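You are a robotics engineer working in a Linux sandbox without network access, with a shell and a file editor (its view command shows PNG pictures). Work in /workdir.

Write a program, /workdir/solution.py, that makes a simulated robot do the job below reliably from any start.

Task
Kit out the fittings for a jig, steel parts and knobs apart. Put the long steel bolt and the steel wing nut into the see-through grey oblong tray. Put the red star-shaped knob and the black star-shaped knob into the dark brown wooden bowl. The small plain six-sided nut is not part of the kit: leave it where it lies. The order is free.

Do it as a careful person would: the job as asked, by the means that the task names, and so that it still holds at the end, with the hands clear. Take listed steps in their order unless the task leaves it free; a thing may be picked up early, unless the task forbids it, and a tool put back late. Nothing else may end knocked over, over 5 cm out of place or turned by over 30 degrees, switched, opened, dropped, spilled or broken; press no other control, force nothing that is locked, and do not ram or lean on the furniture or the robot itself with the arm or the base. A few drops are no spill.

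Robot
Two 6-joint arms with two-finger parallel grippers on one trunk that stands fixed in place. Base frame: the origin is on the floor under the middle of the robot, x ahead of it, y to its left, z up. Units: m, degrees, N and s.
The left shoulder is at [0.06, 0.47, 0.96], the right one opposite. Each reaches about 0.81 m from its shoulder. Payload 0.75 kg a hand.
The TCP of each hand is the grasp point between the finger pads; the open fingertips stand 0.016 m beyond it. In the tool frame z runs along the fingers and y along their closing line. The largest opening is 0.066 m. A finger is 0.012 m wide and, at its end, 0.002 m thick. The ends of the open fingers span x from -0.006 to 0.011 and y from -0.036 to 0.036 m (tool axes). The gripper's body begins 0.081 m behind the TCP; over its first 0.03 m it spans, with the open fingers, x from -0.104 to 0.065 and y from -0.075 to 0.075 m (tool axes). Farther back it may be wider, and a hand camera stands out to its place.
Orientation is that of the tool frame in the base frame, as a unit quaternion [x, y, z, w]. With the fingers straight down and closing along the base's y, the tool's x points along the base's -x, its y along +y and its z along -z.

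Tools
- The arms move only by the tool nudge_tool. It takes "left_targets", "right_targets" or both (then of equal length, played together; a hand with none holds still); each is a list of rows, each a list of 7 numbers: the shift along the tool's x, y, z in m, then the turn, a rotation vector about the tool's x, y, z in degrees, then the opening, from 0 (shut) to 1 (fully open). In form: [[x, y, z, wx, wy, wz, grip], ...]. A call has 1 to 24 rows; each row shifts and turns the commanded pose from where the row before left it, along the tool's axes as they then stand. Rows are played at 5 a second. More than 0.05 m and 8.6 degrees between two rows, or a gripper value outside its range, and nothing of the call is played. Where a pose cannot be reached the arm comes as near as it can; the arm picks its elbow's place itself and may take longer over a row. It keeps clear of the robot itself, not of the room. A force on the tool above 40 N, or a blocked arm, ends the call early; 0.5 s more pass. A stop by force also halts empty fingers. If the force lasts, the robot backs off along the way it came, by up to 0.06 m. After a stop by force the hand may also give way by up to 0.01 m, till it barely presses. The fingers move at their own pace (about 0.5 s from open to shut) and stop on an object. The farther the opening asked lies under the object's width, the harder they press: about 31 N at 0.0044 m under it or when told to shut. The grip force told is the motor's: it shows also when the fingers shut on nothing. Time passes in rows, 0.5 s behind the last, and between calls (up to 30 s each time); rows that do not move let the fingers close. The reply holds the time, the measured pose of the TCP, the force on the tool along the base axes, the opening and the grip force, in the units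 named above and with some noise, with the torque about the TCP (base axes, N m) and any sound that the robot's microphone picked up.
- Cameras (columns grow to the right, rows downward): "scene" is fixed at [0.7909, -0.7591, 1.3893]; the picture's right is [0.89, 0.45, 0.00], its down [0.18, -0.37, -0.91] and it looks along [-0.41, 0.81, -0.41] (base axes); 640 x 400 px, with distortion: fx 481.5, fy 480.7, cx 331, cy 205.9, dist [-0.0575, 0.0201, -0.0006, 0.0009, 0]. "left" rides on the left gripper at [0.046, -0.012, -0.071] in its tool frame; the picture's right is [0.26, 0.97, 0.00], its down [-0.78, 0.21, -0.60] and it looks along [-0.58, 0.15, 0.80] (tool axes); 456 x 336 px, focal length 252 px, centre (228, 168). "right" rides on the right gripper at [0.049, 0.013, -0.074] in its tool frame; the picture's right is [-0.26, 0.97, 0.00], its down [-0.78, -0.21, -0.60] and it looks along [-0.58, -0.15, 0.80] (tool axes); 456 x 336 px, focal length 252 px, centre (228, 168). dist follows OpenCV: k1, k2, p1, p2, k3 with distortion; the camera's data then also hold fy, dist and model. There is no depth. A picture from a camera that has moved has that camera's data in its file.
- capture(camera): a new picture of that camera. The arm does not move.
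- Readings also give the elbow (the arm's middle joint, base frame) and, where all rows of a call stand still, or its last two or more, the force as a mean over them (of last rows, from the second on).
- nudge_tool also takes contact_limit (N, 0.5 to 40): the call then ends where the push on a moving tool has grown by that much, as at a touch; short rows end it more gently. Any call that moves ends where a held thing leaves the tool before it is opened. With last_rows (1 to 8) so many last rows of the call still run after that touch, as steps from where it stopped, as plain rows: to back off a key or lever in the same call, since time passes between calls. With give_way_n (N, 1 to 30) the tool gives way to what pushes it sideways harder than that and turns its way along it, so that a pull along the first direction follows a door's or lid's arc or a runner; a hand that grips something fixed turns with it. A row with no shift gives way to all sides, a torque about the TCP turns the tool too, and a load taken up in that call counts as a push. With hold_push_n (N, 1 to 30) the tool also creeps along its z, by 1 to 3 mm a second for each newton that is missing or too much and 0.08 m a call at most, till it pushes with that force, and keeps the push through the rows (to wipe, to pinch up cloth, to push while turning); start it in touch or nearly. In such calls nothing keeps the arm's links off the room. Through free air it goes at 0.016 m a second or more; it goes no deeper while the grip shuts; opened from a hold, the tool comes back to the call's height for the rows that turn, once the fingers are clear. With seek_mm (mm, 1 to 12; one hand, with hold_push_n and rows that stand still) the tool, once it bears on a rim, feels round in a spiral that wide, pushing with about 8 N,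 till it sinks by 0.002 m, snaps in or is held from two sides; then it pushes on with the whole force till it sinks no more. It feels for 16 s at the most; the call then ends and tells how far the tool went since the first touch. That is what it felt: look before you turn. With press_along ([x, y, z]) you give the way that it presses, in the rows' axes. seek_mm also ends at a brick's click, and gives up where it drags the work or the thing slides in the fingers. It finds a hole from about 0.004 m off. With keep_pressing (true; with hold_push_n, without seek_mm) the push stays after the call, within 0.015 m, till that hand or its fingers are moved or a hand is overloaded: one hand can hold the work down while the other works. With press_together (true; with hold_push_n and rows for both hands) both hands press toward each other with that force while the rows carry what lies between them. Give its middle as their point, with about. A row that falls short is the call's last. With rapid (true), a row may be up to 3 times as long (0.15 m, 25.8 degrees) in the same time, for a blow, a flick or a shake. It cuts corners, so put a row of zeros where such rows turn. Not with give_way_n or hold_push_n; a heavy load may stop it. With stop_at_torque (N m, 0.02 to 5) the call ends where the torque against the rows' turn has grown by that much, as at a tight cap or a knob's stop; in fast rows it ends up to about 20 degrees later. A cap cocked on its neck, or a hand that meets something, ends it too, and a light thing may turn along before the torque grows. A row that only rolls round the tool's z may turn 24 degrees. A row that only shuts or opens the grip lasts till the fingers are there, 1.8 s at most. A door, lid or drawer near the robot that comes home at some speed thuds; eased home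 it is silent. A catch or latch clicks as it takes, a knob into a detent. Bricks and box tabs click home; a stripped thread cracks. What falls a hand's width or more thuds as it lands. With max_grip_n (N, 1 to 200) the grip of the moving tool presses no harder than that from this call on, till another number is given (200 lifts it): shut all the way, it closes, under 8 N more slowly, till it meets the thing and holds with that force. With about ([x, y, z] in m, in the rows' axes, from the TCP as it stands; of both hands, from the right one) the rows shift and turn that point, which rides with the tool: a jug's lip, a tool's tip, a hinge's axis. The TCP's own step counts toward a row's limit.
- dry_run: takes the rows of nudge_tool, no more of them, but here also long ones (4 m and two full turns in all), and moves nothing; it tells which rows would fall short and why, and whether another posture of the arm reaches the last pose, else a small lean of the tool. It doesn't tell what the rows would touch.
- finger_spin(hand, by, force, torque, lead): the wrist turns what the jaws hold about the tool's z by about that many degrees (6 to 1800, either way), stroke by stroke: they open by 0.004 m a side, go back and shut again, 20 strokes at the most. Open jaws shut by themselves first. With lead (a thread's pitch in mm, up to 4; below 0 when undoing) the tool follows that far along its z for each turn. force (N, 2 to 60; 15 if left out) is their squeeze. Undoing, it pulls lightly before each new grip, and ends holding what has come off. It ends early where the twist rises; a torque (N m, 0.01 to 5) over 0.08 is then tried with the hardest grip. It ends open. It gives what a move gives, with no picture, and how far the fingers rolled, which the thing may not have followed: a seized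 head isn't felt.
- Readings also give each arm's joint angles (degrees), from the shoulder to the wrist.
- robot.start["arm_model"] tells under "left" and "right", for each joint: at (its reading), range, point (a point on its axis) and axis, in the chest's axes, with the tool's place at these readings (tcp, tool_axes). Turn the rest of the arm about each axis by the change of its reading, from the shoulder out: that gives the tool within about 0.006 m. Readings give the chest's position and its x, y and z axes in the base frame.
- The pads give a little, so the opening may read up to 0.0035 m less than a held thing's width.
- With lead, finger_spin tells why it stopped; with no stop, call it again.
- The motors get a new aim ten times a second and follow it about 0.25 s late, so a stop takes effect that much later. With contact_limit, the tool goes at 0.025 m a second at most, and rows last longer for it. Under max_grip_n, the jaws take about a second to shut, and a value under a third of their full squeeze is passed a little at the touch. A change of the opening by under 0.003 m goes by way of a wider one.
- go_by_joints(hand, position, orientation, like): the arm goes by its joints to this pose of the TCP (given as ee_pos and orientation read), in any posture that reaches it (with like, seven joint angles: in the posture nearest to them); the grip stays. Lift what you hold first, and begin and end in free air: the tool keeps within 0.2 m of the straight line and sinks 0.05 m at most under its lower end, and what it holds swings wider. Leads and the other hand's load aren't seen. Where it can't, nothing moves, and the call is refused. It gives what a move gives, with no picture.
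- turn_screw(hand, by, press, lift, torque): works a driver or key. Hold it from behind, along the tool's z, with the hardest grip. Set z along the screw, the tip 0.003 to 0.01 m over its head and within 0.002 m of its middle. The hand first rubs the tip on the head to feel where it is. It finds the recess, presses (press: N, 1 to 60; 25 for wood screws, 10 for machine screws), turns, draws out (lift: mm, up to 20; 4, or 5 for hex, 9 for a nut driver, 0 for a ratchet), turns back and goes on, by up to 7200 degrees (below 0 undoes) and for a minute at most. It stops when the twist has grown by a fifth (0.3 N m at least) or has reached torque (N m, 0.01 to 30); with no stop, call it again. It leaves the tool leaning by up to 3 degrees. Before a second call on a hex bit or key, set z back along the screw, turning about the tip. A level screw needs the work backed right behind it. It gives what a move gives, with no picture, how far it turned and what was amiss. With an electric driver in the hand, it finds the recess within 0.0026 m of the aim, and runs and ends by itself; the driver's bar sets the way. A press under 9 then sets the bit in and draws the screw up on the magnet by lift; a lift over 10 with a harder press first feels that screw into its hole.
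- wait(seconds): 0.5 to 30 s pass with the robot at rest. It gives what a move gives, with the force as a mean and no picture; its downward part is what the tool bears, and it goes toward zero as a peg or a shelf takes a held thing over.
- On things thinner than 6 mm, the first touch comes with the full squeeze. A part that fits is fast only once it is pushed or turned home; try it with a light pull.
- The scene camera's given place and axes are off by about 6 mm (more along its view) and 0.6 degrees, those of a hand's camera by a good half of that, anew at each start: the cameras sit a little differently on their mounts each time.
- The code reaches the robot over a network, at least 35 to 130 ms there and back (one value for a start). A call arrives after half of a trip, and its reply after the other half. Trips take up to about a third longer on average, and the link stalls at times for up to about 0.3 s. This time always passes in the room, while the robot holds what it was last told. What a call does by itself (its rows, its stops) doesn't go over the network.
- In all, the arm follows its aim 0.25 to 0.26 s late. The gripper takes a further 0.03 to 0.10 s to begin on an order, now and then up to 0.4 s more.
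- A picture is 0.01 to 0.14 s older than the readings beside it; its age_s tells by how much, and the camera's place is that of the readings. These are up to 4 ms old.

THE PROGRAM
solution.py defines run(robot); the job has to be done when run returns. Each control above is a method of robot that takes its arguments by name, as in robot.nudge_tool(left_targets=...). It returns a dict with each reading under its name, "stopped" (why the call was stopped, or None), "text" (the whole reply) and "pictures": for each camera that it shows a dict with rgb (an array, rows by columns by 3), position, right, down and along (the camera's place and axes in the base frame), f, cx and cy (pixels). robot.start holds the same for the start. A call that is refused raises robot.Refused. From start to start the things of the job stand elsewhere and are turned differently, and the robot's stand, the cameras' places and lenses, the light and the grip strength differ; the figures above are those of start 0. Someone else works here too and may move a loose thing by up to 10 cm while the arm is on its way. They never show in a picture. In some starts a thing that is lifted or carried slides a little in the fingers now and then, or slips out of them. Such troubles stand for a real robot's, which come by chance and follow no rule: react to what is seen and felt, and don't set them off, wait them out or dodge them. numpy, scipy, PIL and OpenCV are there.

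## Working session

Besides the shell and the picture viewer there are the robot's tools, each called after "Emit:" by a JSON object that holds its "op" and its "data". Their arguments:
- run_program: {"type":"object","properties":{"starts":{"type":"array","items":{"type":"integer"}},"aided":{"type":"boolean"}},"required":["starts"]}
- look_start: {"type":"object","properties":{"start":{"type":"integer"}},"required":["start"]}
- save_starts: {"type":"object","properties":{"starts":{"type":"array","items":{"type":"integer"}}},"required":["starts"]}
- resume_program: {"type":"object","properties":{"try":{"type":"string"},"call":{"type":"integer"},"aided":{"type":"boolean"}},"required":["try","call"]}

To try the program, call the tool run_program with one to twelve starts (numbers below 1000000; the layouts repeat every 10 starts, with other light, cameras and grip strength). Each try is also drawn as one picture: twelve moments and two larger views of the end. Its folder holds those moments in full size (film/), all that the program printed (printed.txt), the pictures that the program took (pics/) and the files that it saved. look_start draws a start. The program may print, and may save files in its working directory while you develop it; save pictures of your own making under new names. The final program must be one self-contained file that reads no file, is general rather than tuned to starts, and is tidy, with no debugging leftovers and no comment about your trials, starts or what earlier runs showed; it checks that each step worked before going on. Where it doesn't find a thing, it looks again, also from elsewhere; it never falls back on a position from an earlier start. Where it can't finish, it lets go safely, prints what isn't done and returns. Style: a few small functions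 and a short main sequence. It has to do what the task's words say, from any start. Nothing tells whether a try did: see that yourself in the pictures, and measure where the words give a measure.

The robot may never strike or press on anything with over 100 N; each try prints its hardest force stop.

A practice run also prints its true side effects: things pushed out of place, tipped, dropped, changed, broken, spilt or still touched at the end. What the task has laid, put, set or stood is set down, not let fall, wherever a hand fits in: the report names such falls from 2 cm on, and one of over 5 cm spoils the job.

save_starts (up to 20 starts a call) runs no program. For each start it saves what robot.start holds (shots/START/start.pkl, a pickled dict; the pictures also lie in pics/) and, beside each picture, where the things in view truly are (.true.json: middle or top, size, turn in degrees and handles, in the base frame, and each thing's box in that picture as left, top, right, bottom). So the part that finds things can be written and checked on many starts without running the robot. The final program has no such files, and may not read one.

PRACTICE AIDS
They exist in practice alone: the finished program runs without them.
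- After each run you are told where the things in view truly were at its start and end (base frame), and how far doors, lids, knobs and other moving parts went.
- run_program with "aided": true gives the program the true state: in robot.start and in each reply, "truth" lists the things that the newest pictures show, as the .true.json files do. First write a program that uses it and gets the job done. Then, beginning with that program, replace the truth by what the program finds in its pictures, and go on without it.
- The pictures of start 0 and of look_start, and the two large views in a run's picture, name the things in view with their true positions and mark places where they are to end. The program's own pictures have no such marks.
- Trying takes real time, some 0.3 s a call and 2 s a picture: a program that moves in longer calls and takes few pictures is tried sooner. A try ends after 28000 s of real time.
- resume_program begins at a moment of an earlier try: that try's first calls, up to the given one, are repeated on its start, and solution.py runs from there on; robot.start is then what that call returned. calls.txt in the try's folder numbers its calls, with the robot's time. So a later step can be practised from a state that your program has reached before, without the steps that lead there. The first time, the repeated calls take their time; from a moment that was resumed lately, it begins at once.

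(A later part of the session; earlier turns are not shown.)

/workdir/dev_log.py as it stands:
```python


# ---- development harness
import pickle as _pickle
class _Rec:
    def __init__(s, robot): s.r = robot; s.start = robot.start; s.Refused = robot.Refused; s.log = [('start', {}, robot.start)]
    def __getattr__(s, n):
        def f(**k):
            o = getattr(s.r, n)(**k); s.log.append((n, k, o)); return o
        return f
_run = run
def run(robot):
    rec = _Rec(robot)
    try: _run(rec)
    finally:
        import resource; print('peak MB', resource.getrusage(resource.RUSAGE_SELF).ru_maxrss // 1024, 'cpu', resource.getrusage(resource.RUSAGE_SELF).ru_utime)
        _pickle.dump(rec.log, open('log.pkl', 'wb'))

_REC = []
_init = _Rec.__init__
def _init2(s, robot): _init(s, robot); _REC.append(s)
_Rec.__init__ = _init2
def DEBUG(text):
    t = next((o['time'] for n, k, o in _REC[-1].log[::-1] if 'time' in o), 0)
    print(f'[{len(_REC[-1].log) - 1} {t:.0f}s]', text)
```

```bash
cd /workdir && ls && wc -l src/*.py && cat build.sh final.sh
```

```text
H.pkl
ba.py
ba2.py
ba3.py
build.sh
cov.py
cov2.py
dev_across.py
dev_drop.py
dev_log.py
dev_search.py
dev_shift.py
e1.py
e10.py
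e11.py
e12.py
e13.py
e2.py
e3.py
e4.py
e5.py
e6.py
e7.py
e8.py
e9.py
f1.py
f2.py
final.sh
final_v1.py
grey0.pkl
grey1.pkl
kin.py
lst.py
m3.py
m4.py
m5.py
m6.py
m7.py
m8.py
mc0.pkl
mc2.pkl
mc3.pkl
mm.py
mont.py
mont2.py
o0.txt
o1.txt
p1.py
p2.py
p3.py
p4.py
p5.py
p6.py
p7.py
p8.py
pics
q1.py
q2.py
q3.py
q4.py
q5.py
q6.py
q7.py
q8.py
q9.py
r1.py
r2.py
r3.py
r4.py
r5.py
r6.py
r7.py
r8.py
r9.py
replay.py
runs
shots
solution.py
src
src_bak12
src_bak14
src_bak20
src_old
start0
t_collect.py
v
  322 src/a_core.py
  126 src/b_calib.py
  232 src/c_see.py
  167 src/d_bench.py
  212 src/e_job.py
 1059 total
cat src/*.py dev_log.py > solution.py; python3 -c "import solution"
cat src/*.py | grep -v '^ *DEBUG(' > solution.py
```

```bash
cd /workdir && cat src/a_core.py src/b_calib.py
```

```text
"""Kit out a jig: the bolt and the wing nut go into the tray, the two star knobs into the bowl.

Both hand cameras survey the bench. Their overlapping views give the errors of the arms' readings, and the things are
found by fitting their shapes to the views. Each part is then gripped, set down in its container and seen to lie there.
"""
import contextlib
import copy
import itertools

import cv2
import numpy as np
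from scipy.optimize import least_squares
from scipy.spatial import KDTree
from scipy.spatial.transform import Rotation

JOB = {"bolt": "tray", "wing nut": "tray", "red knob": "bowl", "black knob": "bowl"}

BENCH = 0.93                                # height of the bench top; each arm measures its own offset
HIGH = BENCH + 0.22                         # height for surveying and resting
HOVER = 0.09                                # length of the way in to a grasp
OPEN, EMPTY, RELEASE = 0.066, 0.002, 0.018  # full opening; opening when shut on nothing; extra opening to let go
LINK, HAND = 0.303, 0.200                   # upper arm or forearm; wrist to TCP
EASY_STRETCH, FULL_STRETCH = 0.586, 0.604   # from shoulder to wrist
TIP_CORNERS = np.array([[0.0095, -0.033, 0.016], [0.0095, 0.033, 0.016]])

# Looks over an arm's own half of the bench: ahead, outward, and heading (inward), tilt and roll.
SURVEY = [(0.30, 0.35, 60, -10, 0), (0.35, 0.15, 30, 0, 0), (0.45, 0.20, 60, 20, -60), (0.54, 0.22, 40, 30, 30),
          (0.55, 0.35, 25, 20, 0), (0.55, 0.35, 0, 20, -60), (0.45, 0.38, 30, 0, -30), (0.40, 0.40, 0, -10, 0)]


class Trouble(Exception):
    """A step did not work; the thing at hand is looked for and tried anew."""


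class Lost(Trouble):
    """A thing was looked for all over the bench, in vain."""


# ---------------------------------------------------------------- geometry

def frame(position=(0, 0, 0), rotvec=(0, 0, 0)):
    pose = np.eye(4)
    pose[:3, :3] = cv2.Rodrigues(np.array(rotvec, float))[0]
    pose[:3, 3] = position
    return pose


def hand_pose(position, heading, tilt, roll=0):
    """Fingers down, tilted toward the heading, then rolled about their own axis."""
    pose = frame(position)
    pose[:3, :3] = Rotation.from_euler("ZYZ", [heading, 180 - tilt, roll], degrees=True).as_matrix()
    return pose


def moved(pose, points):
    return points @ pose[:3, :3].T + pose[:3, 3]


def hinge(axis, point, angle):
    pose = frame(rotvec=axis * angle)
    pose[:3, 3] = point - pose[:3, :3] @ point
    return pose


def turn_between(start, goal):
    return Rotation.from_matrix(start[:3, :3].T @ goal[:3, :3]).as_rotvec()


def twist(start, goal):
    return np.r_[(goal - start)[:3, 3], start[:3, :3] @ turn_between(start, goal)]


def between(start, goal, count=12):
    """Poses along the straight way."""
    turn, shift = turn_between(start, goal), (goal - start)[:3, 3]
    return [frame(shift * share) @ start @ frame(rotvec=turn * share) for share in np.linspace(0, 1, count)]


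def grid(*spans, step=0.008):
    """Points that fill a box."""
    axes = [np.linspace(low, high, int(np.ceil((high - low) / step)) + 1) for low, high in spans]
    return np.stack(np.meshgrid(*axes, indexing="ij"), -1).reshape(-1, len(spans))


def disc(radius):
    return cv2.getStructuringElement(cv2.MORPH_ELLIPSE, (2 * radius + 1,) * 2)


def fingers(opening):
    """The two fingers as point clouds in the tool frame."""
    slices = [(0.016, 0.006, 0.002)] + [(0.016 - d, 0.006 + 0.34 * d, 0.002 + 0.42 * d)
                                        for d in (0.006, 0.012, 0.02, 0.03, 0.04, 0.05, 0.062)]
    finger = np.vstack([grid((0.003 - wide, 0.003 + wide), (opening / 2, opening / 2 + thick), (z, z))
                        for z, wide, thick in slices + [(-0.066, 0.027, 0.034)]])
    return finger * [1, -1, 1], finger


# Rail, camera, camera mount, housing and wrist, in the tool frame.
BODY = np.vstack([grid((-0.035, 0.035), (-0.075, 0.075), (-0.081, -0.081)),
                  grid((0.035, 0.056), (-0.025, 0.025), (-0.068, -0.068)),
                  grid((0.065, 0.065), (-0.025, 0.025), (-0.1, -0.081)),
                  grid((-0.104, -0.035), (-0.03, 0.03), (-0.081, -0.081)),
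                  grid((-0.04, 0.04), (-0.05, 0.05), (-0.24, -0.1), step=0.025)])


def hand_cloud(*openings):
    return np.vstack([BODY] + [finger for opening in openings for finger in fingers(opening)])


def tilt_of(pose):
    return np.degrees(np.arctan2(np.linalg.norm(pose[:2, 2]), -pose[2, 2]))


# ---------------------------------------------------------------- the arms

class Arm:
    """One arm, with the errors of its readings as measured from its own pictures."""

    # Joint offsets, camera shift, camera turn, base shift: how large each is expected to be.
    SPREAD = np.r_[np.radians([1, 1, 1, 3, 3, 3]), [0.004] * 3, np.radians([0.4] * 3), 0.006, 0.006, 0.01]
    # How far a soft joint trails its command, either way.
    PLAY = np.radians([0.1, 1.1, 0.45, 0.2, 0.35, 0.1])

    def __init__(self, robot, side):
        self.robot, self.side, self.reply = robot, side, robot.start
        self.model = robot.start["arm_model"][side]
        self.chest = np.array(robot.start["chest position"])
        self.shoulder = self.chest + self.model["point"][1]
        self.outward = np.sign(self.shoulder[1])
        self.errors, self.slack = np.zeros(len(self.SPREAD)), np.zeros(6)
        self.mount = np.linalg.inv(self.read_pose()) @ camera_frame(robot.start["pictures"][side])
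        self.tips = self.bench_colour = None
        self.grip, self.load, self.source = OPEN, None, None    # what it holds, and the pose it was taken in
        self.blocked = []                                       # places that the wrist could not get to

    def reading(self, name):
        return self.reply[f"{self.side}_{name}"]

    def read_pose(self):
        return frame(self.reading("ee_pos"), Rotation.from_quat(self.reading("orientation")).as_rotvec())

    def joint_axes(self):
        chain, axes = frame(self.chest), []
        for axis, point, at, angle in zip(np.array(self.model["axis"]), np.array(self.model["point"]),
                                          self.model["at"], self.reading("joint angles")):
            if axis.any():
                axes.append((chain[:3, :3] @ axis, moved(chain, point)))
                chain = chain @ hinge(axis, point, np.radians(angle - at))
        return axes

    def corrected(self, read_pose, axes):
        """Where the tool truly is when it is read at this pose."""
        chain = frame(self.errors[12:])
        for (axis, point), offset in zip(axes, self.errors):
            chain = chain @ hinge(axis, point, offset)
        return chain @ read_pose

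    def pose(self):
        return self.corrected(self.read_pose(), self.joint_axes())

    def bearing(self, point):
        return np.degrees(np.arctan2(*(point - self.shoulder)[1::-1]))

    def wrist(self, pose):
        """The wrist's place as seen from the shoulder."""
        return pose[:3, 3] - HAND * pose[:3, 2] - self.shoulder - self.errors[12:]

    def reaches(self, pose, limit=FULL_STRETCH):
        """Whether the pose is in reach, with the hand bent down from the forearm but not too far."""
        wrist = self.wrist(pose)
        stretch, out = np.linalg.norm(wrist), np.linalg.norm(wrist[:2])
        if stretch > limit:
            return False
        slope = np.arctan2(wrist[2], out) - np.arccos(stretch / (2 * LINK))
        along = np.r_[np.cos(slope) * wrist[:2] / out, np.sin(slope)] @ pose[:3, 2]
        under = np.r_[np.sin(slope) * wrist[:2] / out, -np.cos(slope)] @ pose[:3, 2]
        return along > -0.5 and under > 0.2

    def raised(self, pose, height):
        """The pose at this height or over it, drawn back as far as the reach demands."""
        pose = pose.copy()
        pose[2, 3] = max(pose[2, 3], height)
        while np.linalg.norm(self.wrist(pose)) > EASY_STRETCH:
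            pose[:2, 3] -= 0.005 * self.wrist(pose)[:2]
        return pose

    def forearm(self, pose):
        """Points along the forearm's lower edges."""
        wrist = self.wrist(pose)
        up = np.cross(np.cross(wrist, [0, 0, 1]), wrist)
        elbow = wrist / 2 + up / np.linalg.norm(up) * np.sqrt(max(0, LINK ** 2 - wrist @ wrist / 4))
        return np.vstack([self.shoulder + np.linspace(elbow, wrist, 30) + [0, side, -0.03] for side in (-0.035, 0.035)])

    def footprint(self, poses):
        """What the hand and the arm behind it cover in these poses, as seen from above."""
        arms = [np.linspace(self.shoulder, self.shoulder + self.wrist(pose), 20) + [0, side, 0]
                for pose in poses for side in (-0.04, 0.04)]
        return np.vstack(arms + [moved(pose, hand_cloud(OPEN)) for pose in poses])[:, :2]

    def rest_pose(self):
        return hand_pose((0.3, self.outward * 0.34, HIGH), 0, 0)

    def look_pose(self, spot, distance, swing=0, least_tilt=0):
        """The steepest pose in easy reach that shows the spot just clear of the fingertips."""
        sight = moved(self.mount, distance * np.array([0, -0.33, 0.94]))
        poses = [hand_pose(spot, self.bearing(spot) + swing, tilt) @ frame(-sight) for tilt in range(least_tilt, 55, 5)]
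        return next((pose for pose in poses if self.reaches(pose, EASY_STRETCH)), self.raised(poses[-1], 0))

    def play(self, rows):
        """Play the rows at the present grip; returns why they were stopped, if they were."""
        rows = [[*map(float, row), self.grip / OPEN] for row in rows]
        for first in range(0, len(rows), 24):
            try:
                self.reply = self.robot.nudge_tool(**{f"{self.side}_targets": rows[first:first + 24]})
            except self.robot.Refused as refusal:
                raise Trouble(f"a move was refused: {refusal}") from refusal
            if self.reply["stopped"]:
                break
        if self.load is not None and self.reading("opening") < EMPTY:
            self.load = None
            raise Trouble("it slipped out of the fingers")
        return self.reply["stopped"]

    def set_grip(self, opening):
        self.grip = min(opening, OPEN)
        if self.play(np.zeros((3, 6))):     # a stop by force halts the fingers too
            self.play(np.zeros((3, 6)))

    def jacobian(self):
        tcp = self.read_pose()[:3, 3]
        return np.array([np.r_[np.cross(axis, tcp - point), axis] for axis, point in self.joint_axes()]).T

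    def step(self, goal, stride):
        """One straight move by what is missing to the goal, and by the play of the joints that reverse."""
        missing, read = twist(self.pose(), goal), self.read_pose()[:3, :3]
        wanted = np.linalg.pinv(self.jacobian()) @ missing
        extra = (np.sign(wanted) * self.PLAY - self.slack) * np.minimum(abs(wanted) / 0.003, 1)
        shift, turn = (missing + self.jacobian() @ extra).reshape(2, 3) @ read
        count = int(max(np.linalg.norm(shift), 0.22 * np.linalg.norm(turn)) / stride) + 1
        stopped = self.play([np.r_[frame(rotvec=-turn * k / count)[:3, :3] @ shift, np.degrees(turn)] / count
                             for k in range(count)] + [np.zeros(6)])
        whole, left = np.array([missing, twist(self.pose(), goal)]) @ np.linalg.pinv(self.jacobian()).T
        self.slack = np.clip(self.slack + extra + left + np.where(abs(whole - left) > 0.03, whole, 0),
                             -self.PLAY, self.PLAY)
        return stopped

    def go(self, goal, within=0.008, stride=0.03, tries=8):
        """Step till the hand is that near the goal; returns how far off it stays."""
        stops = 0
        for _ in range(tries):
            stops += bool(self.step(goal, stride / (1 + 2 * stops)))
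            miss = np.linalg.norm((goal - self.pose())[:3, 3])
            DEBUG(f"   go {self.side} err {np.round((self.pose() - goal)[:3, 3] * 1000, 1)} turn {np.degrees(np.linalg.norm(turn_between(self.pose(), goal))):.1f} D {np.linalg.norm(self.wrist(goal)):.3f} F {self.reading('wrist_force')} open {self.reading('opening')} {self.reply['stopped'] or ''}")
            if stops > 2:
                self.blocked.append(self.wrist(goal))
                raise Trouble(f"the {self.side} arm was stopped: {self.reply['stopped']}")
            if miss < within and not self.reply["stopped"]:
                break
        return miss


# ---------------------------------------------------------------- pictures

def camera_frame(picture):
    pose = frame(picture["position"])
    pose[:3, :3] = np.column_stack([picture["right"], picture["down"], picture["along"]])
    return pose


class View:
    """A picture from a hand's camera, and the way between its pixels and the room."""

    def __init__(self, arm, *other_arms):
        picture = arm.robot.capture(camera=arm.side)["pictures"][arm.side]
        self.arm, self.rgb, self.focal = arm, picture["rgb"], picture["f"]
        self.centre = np.array([picture["cx"], picture["cy"]]) - 0.5
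        self.read_pose = camera_frame(picture) @ np.linalg.inv(arm.mount)
        self.axes, self.opening = arm.joint_axes(), arm.reading("opening")
        self.evidence = {}
        self.update()
        hands = self.silhouette([moved(self.tool, finger) for finger in fingers(self.opening)] + [
            moved(other.pose(), part) for other in other_arms for part in (BODY, *fingers(other.reading("opening")))])
        spots = self.ground(np.stack(np.meshgrid(*map(np.arange, hands.shape[::-1])), -1))
        self.areas = np.minimum(self.pixel_size(spots), 0.004).astype(np.float32) ** 2
        self.free = cv2.dilate(hands, disc(12 if arm.tips is None else 4)) == 0
        self.on_bench = self.free & (abs(spots[..., 0] - 0.65) < 0.35) & (abs(spots[..., 1]) < 0.55)
        self.log = np.log(cv2.GaussianBlur(self.rgb.astype(np.float32), (0, 0), 0.8) + 4)

    def update(self):
        """Place the camera by the arm's errors as they are now known."""
        self.tool = self.arm.corrected(self.read_pose, self.axes)
        self.camera = self.tool @ self.arm.mount @ frame(self.arm.errors[6:9], self.arm.errors[9:12])

    def project(self, points):
        local = (points - self.camera[:3, 3]) @ self.camera[:3, :3]
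        return self.centre + self.focal * local[..., :2] / np.maximum(local[..., 2:], 0.004)

    def ground(self, pixels, height=0.0):
        """Where the pixels' rays come down to this height over the bench."""
        flat = (pixels - self.centre) / self.focal
        rays = np.concatenate([flat, np.ones_like(flat[..., :1])], -1) @ self.camera[:3, :3].T
        return self.camera[:3, 3] + rays * (BENCH + height - self.camera[2, 3]) / np.minimum(rays[..., 2:], -0.01)

    def pixel_size(self, point):
        return np.linalg.norm(point - self.camera[:3, 3], axis=-1) / self.focal

    def shows(self, point):
        column, row = np.round(self.project(point)).astype(int)
        return 0 <= row < self.free.shape[0] and 0 <= column < self.free.shape[1] and self.free[row, column]

    def silhouette(self, parts):
        mask = np.zeros(self.rgb.shape[:2], np.uint8)
        for part in parts:
            ahead = part[(part - self.camera[:3, 3]) @ self.camera[:3, 2] > 0]
            if len(ahead):
                cv2.fillConvexPoly(mask, cv2.convexHull((self.project(ahead) * 8).astype(np.int32)), 1, shift=3)
        return mask

    def tones(self):
        """Brightness, warmth (red over blue) and redness (red over green), against the bench's."""
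        r, g, b = np.moveaxis(self.log - self.arm.bench_colour, -1, 0)
        return (r + g + b) / 3, r - b, r - g

# ---------------------------------------------------------------- calibration

TEXEL = 0.0015
BENCH_GRID = np.stack(np.meshgrid(np.arange(0.24, 1.0, TEXEL), np.arange(-0.62, 0.62, TEXEL), [BENCH],
                                  indexing="ij"), -1)[:, :, 0].astype(np.float32)
DITHER = np.random.default_rng(0).normal(0, 0.001, BENCH_GRID.shape[:2]).astype(np.float32)


def find_tips(views):
    """Pixels of the open fingertips' corners: the fingers are what stays dark in every picture."""
    brightest = np.max([view.rgb.mean(2) for view in views], 0).astype(np.float32)
    tips = []
    for corner, inward in zip(views[0].project(moved(views[0].tool, TIP_CORNERS)), (1, -1)):
        window = cv2.resize(cv2.getRectSubPix(brightest, (60, 60), tuple(corner)), None, fx=4, fy=4)
        rows, columns = np.nonzero(window < np.percentile(window, [3, 70]).mean())
        tip = np.argmax(inward * columns - rows)
        tips.append(corner + (np.array([columns[tip], rows[tip]]) + 0.5) / 4 - 30)
    return np.array(tips)


def bare_bench(view):
    """Where on the grid the view shows nothing but bench."""
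    light, warmth, _ = view.tones()
    plain = (view.on_bench & (abs(warmth - 0.02) < 0.11) & (abs(light + 0.1) < 0.4)).astype(np.uint8)
    plain = cv2.erode(cv2.morphologyEx(plain, cv2.MORPH_CLOSE, disc(1)), disc(3))
    near = np.linalg.norm(BENCH_GRID - view.camera[:3, 3], axis=-1) < min(0.55, 3 * (view.camera[2, 3] - BENCH))
    return cv2.remap(plain, view.project(BENCH_GRID).astype(np.float32), None, cv2.INTER_NEAREST) * near


def extent(views):
    """Where the bare bench ends: at the front, to the right and to the left."""
    bare, xs, ys = np.max([bare_bench(view) for view in views], 0), BENCH_GRID[:, 0, 0], BENCH_GRID[0, :, 1]
    before = xs[(bare[:, abs(ys) < 0.45].mean(1) < 0.3) & (xs < 0.5)]
    across = ys[bare[abs(xs - 0.6) < 0.15].mean(0) > 0.15]
    return before.max(initial=0.3), across.min(initial=-0.3), across.max(initial=0.3)


def flatten(view):
    """Keep with the view the bench's specks and scratches as they would look from straight above."""
    seen = bare_bench(view).astype(np.float32)
    flat = cv2.remap(view.tones()[0], view.project(BENCH_GRID).astype(np.float32), None, cv2.INTER_LINEAR) * seen
    fine, coarse = (cv2.GaussianBlur(flat, (0, 0), s) / (cv2.GaussianBlur(seen, (0, 0), s) + 1e-6) for s in (0.8, 4))
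    view.grain = np.where(seen > 0, np.clip(fine - coarse, -0.03, 0.03), DITHER)
    view.usable, view.flattened_as = cv2.blur(seen, (33, 33)) > 0.85, copy.copy(view)


def match(one, other, search, half=16):
    """The same spots of the bench in two views, as pixels of each."""
    wide, pairs = half + search, []
    middles = np.argwhere((one.usable & other.usable)[wide:-wide:12, wide:-wide:12]) * 12 + wide
    for i, j in middles[::len(middles) // 40 + 1]:
        fit = cv2.matchTemplate(other.grain[i - wide:i + wide + 1, j - wide:j + wide + 1],
                                one.grain[i - half:i + half + 1, j - half:j + half + 1], cv2.TM_CCOEFF_NORMED)
        _, best, _, (x, y) = cv2.minMaxLoc(fit)
        if best < 0.45 or min(x, y) == 0 or max(x, y) == 2 * search:
            continue
        before, after = fit[[y - 1, y], [x, x - 1]], fit[[y + 1, y], [x, x + 1]]
        shift = np.array([y, x]) - search + (after - before) / (4 * best - 2 * (before + after) + 1e-9)
        if cv2.circle(fit, (x, y), 5, 0, -1).max() < 0.8 * best:
            pairs.append([BENCH_GRID[i, j], BENCH_GRID[i, j] + np.r_[shift * TEXEL, 0]])
    if len(pairs) < 4:
        return []
    pairs = np.array(pairs)
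    return [(one, other, one.flattened_as.project(pairs[:, 0]), other.flattened_as.project(pairs[:, 1]))]


def fit_errors(arms, views, matches, scale):
    """Set the arms' errors so that matched spots coincide and the fingertips are where they are seen."""
    views = [view for view in views if view.arm in arms]
    matches = [m for m in matches if m[0].arm in arms or m[1].arm in arms]

    def misfit(values):
        for arm, part in zip(arms, values.reshape(len(arms), -1)):
            arm.errors = part * Arm.SPREAD
        for view in views:
            view.update()
        spots = np.concatenate([[[0, 0]]] + [np.vstack([other.project(one.ground(here)) - there,
                                                        one.project(other.ground(there)) - here])
                                             for one, other, here, there in matches]).ravel()
        softened = np.sign(spots) * scale * np.sqrt(np.log1p((spots / scale) ** 2))
        firsts = [next(view for view in views if view.arm is arm) for arm in arms]
        tips = [view.project(moved(view.tool, TIP_CORNERS)) - view.arm.tips for view in firsts]
        return np.r_[softened, 3 * np.ravel(tips), values]

    start = np.concatenate([arm.errors / Arm.SPREAD for arm in arms])
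    misfit(least_squares(misfit, start, max_nfev=10, ftol=1e-4).x)


def calibrate(arms, views):
    """Measure the arms' errors from overlapping views, coarsely and then finely; returns the matches."""
    for arm in arms:
        arm.tips = find_tips([view for view in views if view.arm is arm])
    for search, scales in ((40, (10, 2)), (10, (0.7,))):
        for view in views:
            flatten(view)
        matches = [m for k, one in enumerate(views) for other in views[:k] for m in match(one, other, search)]
        for scale in scales:
            fit_errors(arms, views, matches, scale)
    return matches


def refine(view, views, matches):
    """Add a new view to the calibration, which keeps it true in the posture at hand."""
    flatten(view)
    nearest = sorted(views, key=lambda other: -np.count_nonzero(view.usable & other.usable))[:4]
    found = [m for other in nearest for m in match(view, other, 8)]
    if found:
        views.append(view)
        matches += found
        fit_errors([view.arm], views, matches, 0.7)


def survey(arm):
    """Views of the arm's half of the bench, taken clear of what the first of them show at its side."""
    views = []
    for ahead, out, heading, tilt, roll in SURVEY:
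        if len(views) >= 3:
            out = min(out, max(arm.outward * np.array(extent(views)[1:])) - 0.08)
        with contextlib.suppress(Trouble):      # a view from short of the pose serves too
            arm.go(hand_pose((ahead, arm.outward * out, HIGH), -arm.outward * heading, tilt, -arm.outward * roll), 0.03)
        views.append(View(arm))
        arm.bench_colour = np.median(np.vstack([view.log[view.on_bench] for view in views]), 0)
    with contextlib.suppress(Trouble):
        arm.go(arm.rest_pose(), 0.03)
    return views
```

```bash
cd /workdir && cat src/c_see.py
```

```text
# ---------------------------------------------------------------- shapes

def rings(*levels):
    """A body of revolution from (radius, height) pairs, in mm."""
    points = []
    for radius, height in levels:
        angles = np.linspace(0, 2 * np.pi, max(12, int(radius * 0.8)), endpoint=False)
        points.append(np.c_[radius * np.cos(angles), radius * np.sin(angles), np.full_like(angles, height)])
    return np.vstack(points) / 1000


class Shape:
    """A thing in one way of lying, as convex parts. It is gripped at `grip`, closing along its y."""

    def __init__(self, parts, grip=(0, 0, 0), width=0, period=360, unseen=(), tipped=(0, 0, 0)):
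        pose = frame(rotvec=np.radians(tipped))
        pose[2, 3] = -moved(pose, np.vstack([*parts, *unseen]))[:, 2].min()
        pose[:2, 3] = -moved(pose, np.array(grip) / 1000)[:2]
        self.parts = [moved(pose, part) for part in parts]
        self.points = moved(pose, np.vstack([*parts, *unseen]))
        self.grip, self.width, self.period = moved(pose, np.array(grip) / 1000), width / 1000, period
        self.middle = np.vstack(self.parts).mean(0)
        self.radius = np.linalg.norm(self.points[:, :2], axis=1).max()


BOLT = [rings((9.2, -23), (9.2, -15.5)), rings(*[(5, z) for z in np.linspace(-15.5, 35, 7)])]
WING = np.array([[x, y, z] for x, z in [(4, 2), (4, 10), (13, 18), (17, 19), (19, 15), (14, 7)]
                 for y in (-1.2, 1.2)]) / 1000
WING_NUT = [rings((7.5, 0), (6, 10)), WING, WING * [-1, 1, 1]]
STAR = [rings((19, 0), (20, 4), (20, 10), (18, 14), (10, 14))]
STUD_AND_POINTS = [rings((4, 20), (4, 30), (4, 40)), rings((23, 2), (23, 12))]
KNOB = [Shape(STAR, (0, 0, 30), 8, period=0, unseen=STUD_AND_POINTS),
        Shape(STAR, (0, 0, 7), 43, unseen=STUD_AND_POINTS, tipped=(0, 120, 0))]
TRAY = np.array([[*point, z] for point in grid((-0.09, 0.09), (-0.05, 0.05), step=0.007)
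                 for z in ([0, 0.002] if abs(point[0]) < 0.089 and abs(point[1]) < 0.049 else [0, 0.035])])
BOWL = rings((33, 0), (50, 12), (63, 28), (70, 42), (73, 55), (68, 55), (65, 42), (58, 29), (53, 22), (47, 16),
             (41, 11), (34, 7), (26, 6), (18, 6), (10, 6), (2, 6))

# For each thing: what it looks like, and its ways of lying.
KINDS = {
    "tray": ("grey", [Shape([TRAY], period=180)]),
    "bowl": ("brown", [Shape([BOWL], period=0)]),
    "red knob": ("red", KNOB),
    "black knob": ("black", KNOB),
    "bolt": ("steel", [Shape(BOLT, width=10, tipped=(0, 93, 0))]),
    "wing nut": ("steel", [Shape(WING_NUT, (0, 0, 6), 13, period=180),
                           Shape(WING_NUT, (0, 0, 6), 13, tipped=(105, 0, 0))]),
    "nut": ("steel", [Shape([rings((9, 0), (9, 8))], period=0)]),
}

# For each container: the height of its floor, and where in it things may be set down.
ROOM = {"tray": (0.002, grid((-0.054, 0.054), (-0.012, 0.012), (0, 0), step=0.018)),
        "bowl": (0.01, rings((22, 0), (29, 0), (36, 0)))}


class Thing:
    """A thing at a place (x, y, turn and height over the bench), with how well the views bear that out."""

    def __init__(self, name, shape, place):
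        self.name, self.shape, self.place = name, shape, np.array(place, float)
        self.pose = frame((*self.place[:2], BENCH + self.place[3]), (0, 0, self.place[2]))
        self.position = self.pose[:3, 3]
        self.gain = self.score = self.seen = 0.0

    def points(self):
        return moved(self.pose, self.shape.points)

    def middle(self):
        return moved(self.pose, self.shape.middle)

    def covers(self, point, margin=0.0):
        outline = cv2.convexHull(self.points()[:, :2].astype(np.float32))
        return cv2.pointPolygonTest(outline, (float(point[0]), float(point[1])), True) > margin

    def shifted(self, shift):
        return Thing(self.name, self.shape, self.place + [shift[0], shift[1], 0, 0])


# ---------------------------------------------------------------- recognition

def ramp(value, low, high):
    return np.clip((value - low) / (high - low), 0, 1)


def local_median(image, scale, size):
    coded = np.clip(128 + image * scale, 0, 255).astype(np.uint8)
    return (cv2.medianBlur(coded, int(np.clip(size, 15, 121)) | 1) - 127.5) / scale


def brown(view):
    light, warmth, redness = view.tones()
    return ramp(warmth + 0.15 * light, 0.0, 0.1) * ramp(redness, 0.6, 0.4) * ramp(light, -0.1, -0.3), True


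def red(view):
    return ramp(view.tones()[2], 0.3, 0.6), cv2.erode(brown(view)[0], disc(2)) < 0.5


def black(view):
    """Dark and without tint. A glossy face may shine grey, which counts too where it lies amid the bowl's brown."""
    (light, warmth, _), wood = view.tones(), brown(view)[0]
    outlines, _ = cv2.findContours(np.uint8(wood > 0.5), cv2.RETR_EXTERNAL, cv2.CHAIN_APPROX_SIMPLE)
    dark = np.maximum(ramp(light, -0.5, -0.85), cv2.drawContours(np.zeros_like(wood), outlines, -1, 1, cv2.FILLED))
    return dark * ramp(warmth + 0.18 * light, -0.11, -0.21), cv2.erode(wood, disc(2)) < 0.5


def grey(view):
    """Cooler than the bench; that cannot be told in front of the bowl, nor where the picture is overexposed."""
    light, warmth, _ = view.tones()
    telling = (cv2.dilate(brown(view)[0], disc(2)) < 0.5) & (view.log[..., 0] < np.log(242))
    return ramp(warmth, -0.13, -0.21) * ramp(light, -0.9, -0.6), telling


def steel(view):
    """Steel mirrors the room, so it is whatever differs from the bench or the tray around it."""
    (light, warmth, _), size = view.tones(), view.focal * 0.035 / (view.camera[2, 3] - BENCH + 0.03)
    ground_light, ground_warmth = local_median(light, 100, size), local_median(warmth, 250, size)
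    tint = np.where(ground_warmth < -0.12, warmth - ground_warmth, np.minimum(warmth - ground_warmth, 0))
    amount = ramp(np.hypot((light - ground_light) / 0.5, tint / 0.14), 0, 1)
    return amount, (ground_light > -0.85) & (ground_warmth < 0.16)


LOOKS = {"brown": brown, "red": red, "black": black, "grey": grey, "steel": steel}


def evidence(view, look):
    """For each pixel, how much it has this look (0 to 1), and whether it can tell."""
    if look not in view.evidence:
        amount, telling = LOOKS[look](view)
        telling = (view.on_bench & telling).astype(np.float32)
        view.evidence[look] = (amount * telling).astype(np.float32), telling
    return view.evidence[look]


def gain(thing, views):
    """The area of the thing's outline that has its look, less the area that has not."""
    total = 0.0
    for view in views:
        amount, telling = evidence(view, KINDS[thing.name][0])
        outlines = [cv2.convexHull((view.project(moved(thing.pose, part)) * 8).astype(np.int32))
                    for part in thing.shape.parts]
        corners = np.vstack(outlines)[:, 0] // 8
        (left, top), (right, bottom) = np.maximum(corners.min(0), 0), np.maximum(corners.max(0) + 2, 0)
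        window = np.s_[top:bottom, left:right]
        votes = (2 * amount[window] - telling[window]) * view.areas[window]
        if votes.size:
            mask = np.zeros(votes.shape, np.uint8)
            for outline in outlines:
                cv2.fillConvexPoly(mask, outline - np.int32([left * 8, top * 8]), 1, shift=3)
            total += votes[mask > 0].sum()
    return total


def contrast(thing, view):
    """How far the thing's outline stands out from its surround, and the share of it that is in view."""
    amount, telling = evidence(view, KINDS[thing.name][0])
    parts, pixel = [moved(thing.pose, part) for part in thing.shape.parts], view.pixel_size(thing.position)
    inside = view.silhouette(parts)
    away = cv2.distanceTransform(1 - inside, cv2.DIST_L2, 3) * pixel
    inside, around = inside * telling, ((away > 0.003 + pixel) & (away < 0.010 + pixel)) * telling
    hull = cv2.convexHull(view.project(np.vstack(parts)).astype(np.float32))
    shown = cv2.fillConvexPoly(np.zeros_like(telling), hull.astype(np.int32), 1) * telling
    return ((amount * inside).sum() / (inside.sum() + 1) - (amount * around).sum() / (around.sum() + 1),
            min(1.0, shown.sum() / (cv2.contourArea(hull) + 1)))


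def settle(thing, views, reach):
    """Shift and turn the thing, by steps from `reach` down, to where it fits the views best."""
    thing = Thing(thing.name, thing.shape, thing.place)
    thing.gain = gain(thing, views)
    ways = np.diag([1, 1, 1 / thing.shape.radius, 0])[:3 if thing.shape.period else 2]
    for _ in range(60):
        before = thing
        for way in np.vstack([ways, -ways]):
            trial = Thing(thing.name, thing.shape, thing.place + way * reach)
            trial.gain = gain(trial, views)
            thing = trial if trial.gain > thing.gain else thing
        reach /= 2 if thing is before else 1
        if reach < 0.0004:
            break
    contrasts, shares = np.array([contrast(thing, view) for view in views]).T
    thing.score, thing.seen = contrasts @ shares / (shares.sum() + 1e-6), shares.sum()
    return thing


def kin(name):
    """The things that have the same look as this one."""
    return [other for other in KINDS if KINDS[other][0] == KINDS[name][0]]


def blobs(name, views, known, height, allowed):
    """Allowed places that have the thing's look, other than on the known things; the most often seen first."""
    shape, found = min((KINDS[other][1][0] for other in kin(name)), key=lambda shape: shape.radius), []
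    for view in views:
        taken = cv2.dilate(view.silhouette([thing.points() for thing in known]), disc(3))
        solid = cv2.morphologyEx((evidence(view, KINDS[name][0])[0] > 0.5) * (1 - taken), cv2.MORPH_CLOSE, disc(1))
        _, _, stats, middles = cv2.connectedComponentsWithStats(solid)
        for area, spot in zip(stats[1:, 4], view.ground(middles[1:], height + shape.middle[2])):
            area = area * (view.pixel_size(spot) / shape.radius) ** 2
            if area > 0.5 and view.pixel_size(spot) < max(0.002, shape.radius / 20) and allowed(spot):
                found.append((min(area, 2), spot))
    spots, apart = [], max(0.02, 0.6 * shape.radius)
    for _, spot in sorted(found, key=lambda blob: -sum(
            area / (1 + np.linalg.norm(blob[1] - other) / apart) ** 4 for area, other in found)):
        if all(np.linalg.norm(spot - other) > apart for other in spots):
            spots.append(spot)
    return spots[:12]


def identify(names, spot, views, height):
    """Which of the named things, lying how, explains best what the nearest views show at the spot."""
    views = sorted((view for view in views if view.shows(spot)), key=lambda view: view.pixel_size(spot))[:3]
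    fits = []
    for name in names:
        for rank, shape in enumerate(KINDS[name][1] if views else []):
            trials = [Thing(name, shape, (*(spot - moved(frame(rotvec=(0, 0, turn)), shape.middle))[:2], turn, height))
                      for turn in np.radians(np.arange(0, shape.period or 1, 20))]
            for trial in sorted(trials, key=lambda trial: -gain(trial, views))[:3]:
                fit = settle(trial, views, shape.radius / 5)
                fits.append((fit.gain - (0.1 * abs(fit.gain) if rank else 0), fit))
    return max(fits, key=lambda fit: fit[0])[1] if fits else None


def recognise(names, views, known, allowed, height=0.0, guesses=()):
    """What the views show of the named things, which have one look, in allowed places; the clearest first."""
    spots = [*guesses, *blobs(names[0], views, known, height, allowed)]
    fits, found = [identify(names, spot, views, height) for spot in spots], []
    for thing in sorted(filter(None, fits), key=lambda thing: -thing.gain):
        if allowed(thing.position) and not any(other.covers(thing.position, -0.004) for other in known + found):
            found.append(thing)
    return sorted(found, key=lambda thing: -thing.score * min(thing.seen, 1))
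```

```bash
cd /workdir && cat src/d_bench.py
```

```text
# ---------------------------------------------------------------- the bench

CELL = 0.0025


def cells(points):
    return tuple(np.clip((points[:, :2] + [0, 0.75]) / CELL, 0, 599).astype(int).T)


def clearance(relief, poses, cloud):
    """The least height of the cloud over the relief, in any of the poses."""
    points = np.vstack([moved(pose, cloud) for pose in poses])
    return np.min(points[:, 2] - relief[cells(points)])


def gap(points, others):
    return KDTree(points).query(others)[0].min()


class Bench:
    """The arms, and what their cameras have shown of the bench and the things on it."""

    def __init__(self, arms):
        self.arms, self.things, self.hints = arms, {}, {}
        self.views = [view for arm in arms for view in survey(arm)]
        self.matches = calibrate(arms, self.views)
        self.front, self.right, self.left = extent(self.views)
        DEBUG(f"extent {self.front:.3f} {self.right:.3f} {self.left:.3f}")
        for name in KINDS:
            if name not in self.things:
                self.notice(name, self.views)

    def other(self, arm):
        return self.arms[arm is self.arms[0]]

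    def look(self, arm):
        view = View(arm, self.other(arm))
        refine(view, self.views, self.matches)
        return view

    def look_at(self, spot, distance, swing=0):
        """A view of the spot, by the empty hand that is best placed for it."""
        arm = min(self.arms, key=lambda arm: (arm.load is not None, 2 * np.linalg.norm(spot - arm.shoulder)
                                              + np.linalg.norm(spot - arm.pose()[:3, 3])))
        pose = arm.look_pose(spot, distance, swing)
        self.make_way(arm, [pose], spot)
        self.travel(arm, pose)
        return self.look(arm)

    def is_placed(self, name):
        thing, container = self.things.get(name), self.things.get(JOB[name])
        return bool(thing and container and container.covers(thing.position, 0.006))

    def forget(self, name, spot):
        """Strike a thing from what is known, keeping only where to begin looking for it."""
        self.things.pop(name, None)
        self.hints[name] = np.r_[spot[:2], BENCH]

    def note(self, thing):
        """Keep a thing that has been found; what was laid into it has come along."""
        self.things[thing.name] = thing
        for name, inside in self.things.items():
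            if JOB.get(name) == thing.name and inside.place[3] > 0:
                self.things[name] = inside.shifted(thing.position - self.hints[thing.name])

    def bears(self, point):
        return point[0] > self.front + 0.01 and self.right + 0.02 < point[1] < self.left - 0.02

    def notice(self, name, views):
        """Note the thing, and its kin that are not known yet, if the views show them clearly on the bench."""
        known = list(self.things.values()) if len(kin(name)) > 1 else []
        for thing in recognise(kin(name), views, known, self.bears):
            DEBUG(f"  cand {thing.name} {KINDS[thing.name][1].index(thing.shape)} {np.round(thing.place, 3)} {thing.score:.2f}/{thing.seen:.1f}") if thing.score > .3 else 0
            if thing.name not in self.things and thing.score * min(thing.seen, 1) > 0.5:
                self.note(thing)

    def notice_inside(self, name, views, expected=()):
        """The same for a thing in its container: several views must agree, unless it lies where it is expected."""
        container = self.things.get(JOB.get(name))
        if container is None or name in self.things:
            return
        known = [self.things[other] for other in kin(name) if other in self.things]
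        found = recognise([name], views, known, lambda point: container.covers(point, 0.006),
                          ROOM[container.name][0], expected)
        misses = [min((np.linalg.norm(thing.middle() - spot) for spot in expected), default=1) for thing in found]
        for miss, thing in sorted(zip(misses, found), key=lambda pair: pair[0]):
            DEBUG(f"  inside {thing.name} {KINDS[thing.name][1].index(thing.shape)} {np.round(thing.place, 3)} {thing.score:.2f}/{thing.seen:.1f} {[np.round((thing.middle() - spot) * 1000) for spot in expected]}") if thing.score > .2 else 0
            if thing.score > 0.35 and thing.seen > (0.2 if miss < 0.04 else 1.8):
                self.things.setdefault(name, thing)

    def find(self, name):
        """The thing; one that is not known is looked for from three sides where it last was, and then all over."""
        if name in self.things:
            return self.things[name]
        spots = list(grid((0.45, 0.7), (-0.3, 0.3), (BENCH, BENCH), step=0.26))
        spots += [thing.position for thing in self.things.values() if thing.name == JOB.get(name)]
        if name in self.hints:
            spots = sorted(spots + [self.hints[name]], key=lambda spot: np.linalg.norm(spot - self.hints[name]))
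        for spot in spots:
            views = []
            for swing in (0, 35, -35):
                views.append(self.look_at(spot, 0.26 + 1.5 * KINDS[name][1][0].radius, swing))
                self.notice(name, views)
                if len(views) == 3:
                    self.notice_inside(name, views)
                if name in self.things:
                    return self.things[name]
        raise Lost(f"the {name} is nowhere to be seen")

    def follow(self, name, views):
        """Fit a thing anew and return how far that shifts it; infinite if the newest view shows it gone."""
        before = self.things[name]
        self.things[name] = thing = settle(before, views, before.shape.radius / 10)
        shift = np.linalg.norm(thing.points() - before.points(), axis=1).max()
        score, seen = contrast(thing, views[-1])
        DEBUG(f"  follow {name} {np.round((thing.place - before.place) * [1000, 1000, 57.3, 0], 1)} {score:.2f}/{seen:.1f}")
        if score > (0.45 if name in ROOM else 0.25) and seen > 0.1 and shift < (0.025 if name in ROOM else 0.018):
            return shift
        self.forget(name, before.position)
        self.notice(name, views[-1:])
        return np.inf

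    def relief(self, margin=3, without=None):
        """Heights to keep above: the things, widened by a margin in cells, and whatever stands at the sides."""
        relief = np.full((600, 600), BENCH, np.float32)
        for name, thing in self.things.items():
            if name != without:
                np.maximum.at(relief, cells(thing.points()), thing.points()[:, 2])
        (front, _), (right, left) = cells(np.array([[self.front + 0.03, self.right], [0, self.left]]))
        relief[front:, :right] = relief[front:, left:] = HIGH - 0.02
        return cv2.erode(cv2.dilate(relief, disc(margin + 2)), disc(2))

    def travel(self, arm, goal):
        """Up, over and down to the goal; high enough for the tallest thing, wherever it may stand by now."""
        start, cloud = arm.pose(), hand_cloud(arm.reading("opening"))
        if np.allclose(goal, start, atol=0.008):
            return
        relief = np.maximum(self.relief(), BENCH + BOWL[:, 2].max())
        cloud = cloud if arm.load is None else np.vstack([cloud, arm.load])
        for height in np.arange(BENCH, HIGH, 0.01):
            way = [arm.raised(start, height), arm.raised(goal, height)]
            if clearance(relief, between(*way, 25), cloud) > 0.02:
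                break
        for pose in way + [goal]:
            if not np.allclose(pose, arm.pose(), atol=0.008):
                arm.go(pose, stride=0.03 if arm.load is None else 0.02)

    def make_way(self, arm, poses, spot):
        """Take the other arm clear of the way through these poses: to overlook the spot if it can, else to rest."""
        other, taken = self.other(arm), arm.footprint(between(arm.pose(), poses[0]) + poses)
        places = [other.look_pose(spot, distance, least_tilt=30) for distance in (0.47, 0.55)]
        for place in places if other.load is None else [other.pose()]:
            passing = other.footprint(between(other.pose(), place))
            if gap(taken, other.footprint([place])) > 0.04 and gap(arm.footprint([arm.pose()]), passing) > 0.025:
                DEBUG(f"  way {other.side} {np.round(place[:3, 3], 2)} gap {gap(taken, other.footprint([place])):.3f}")
                return self.travel(other, place)
        DEBUG(f"  way {other.side} rest gap {gap(taken, other.footprint([other.rest_pose()])):.3f}")
        self.travel(other, other.rest_pose())

    def watch(self, arm, name, within=0.012):
        """Whether the container is about where it is thought to be, for all that the other hand's camera shows."""
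        before, view = self.things[name], View(self.other(arm), arm)
        if contrast(before, view)[1] < 0.2 or self.follow(name, [view]) < within:
            self.things[name] = before
        return self.things.get(name) is before
```

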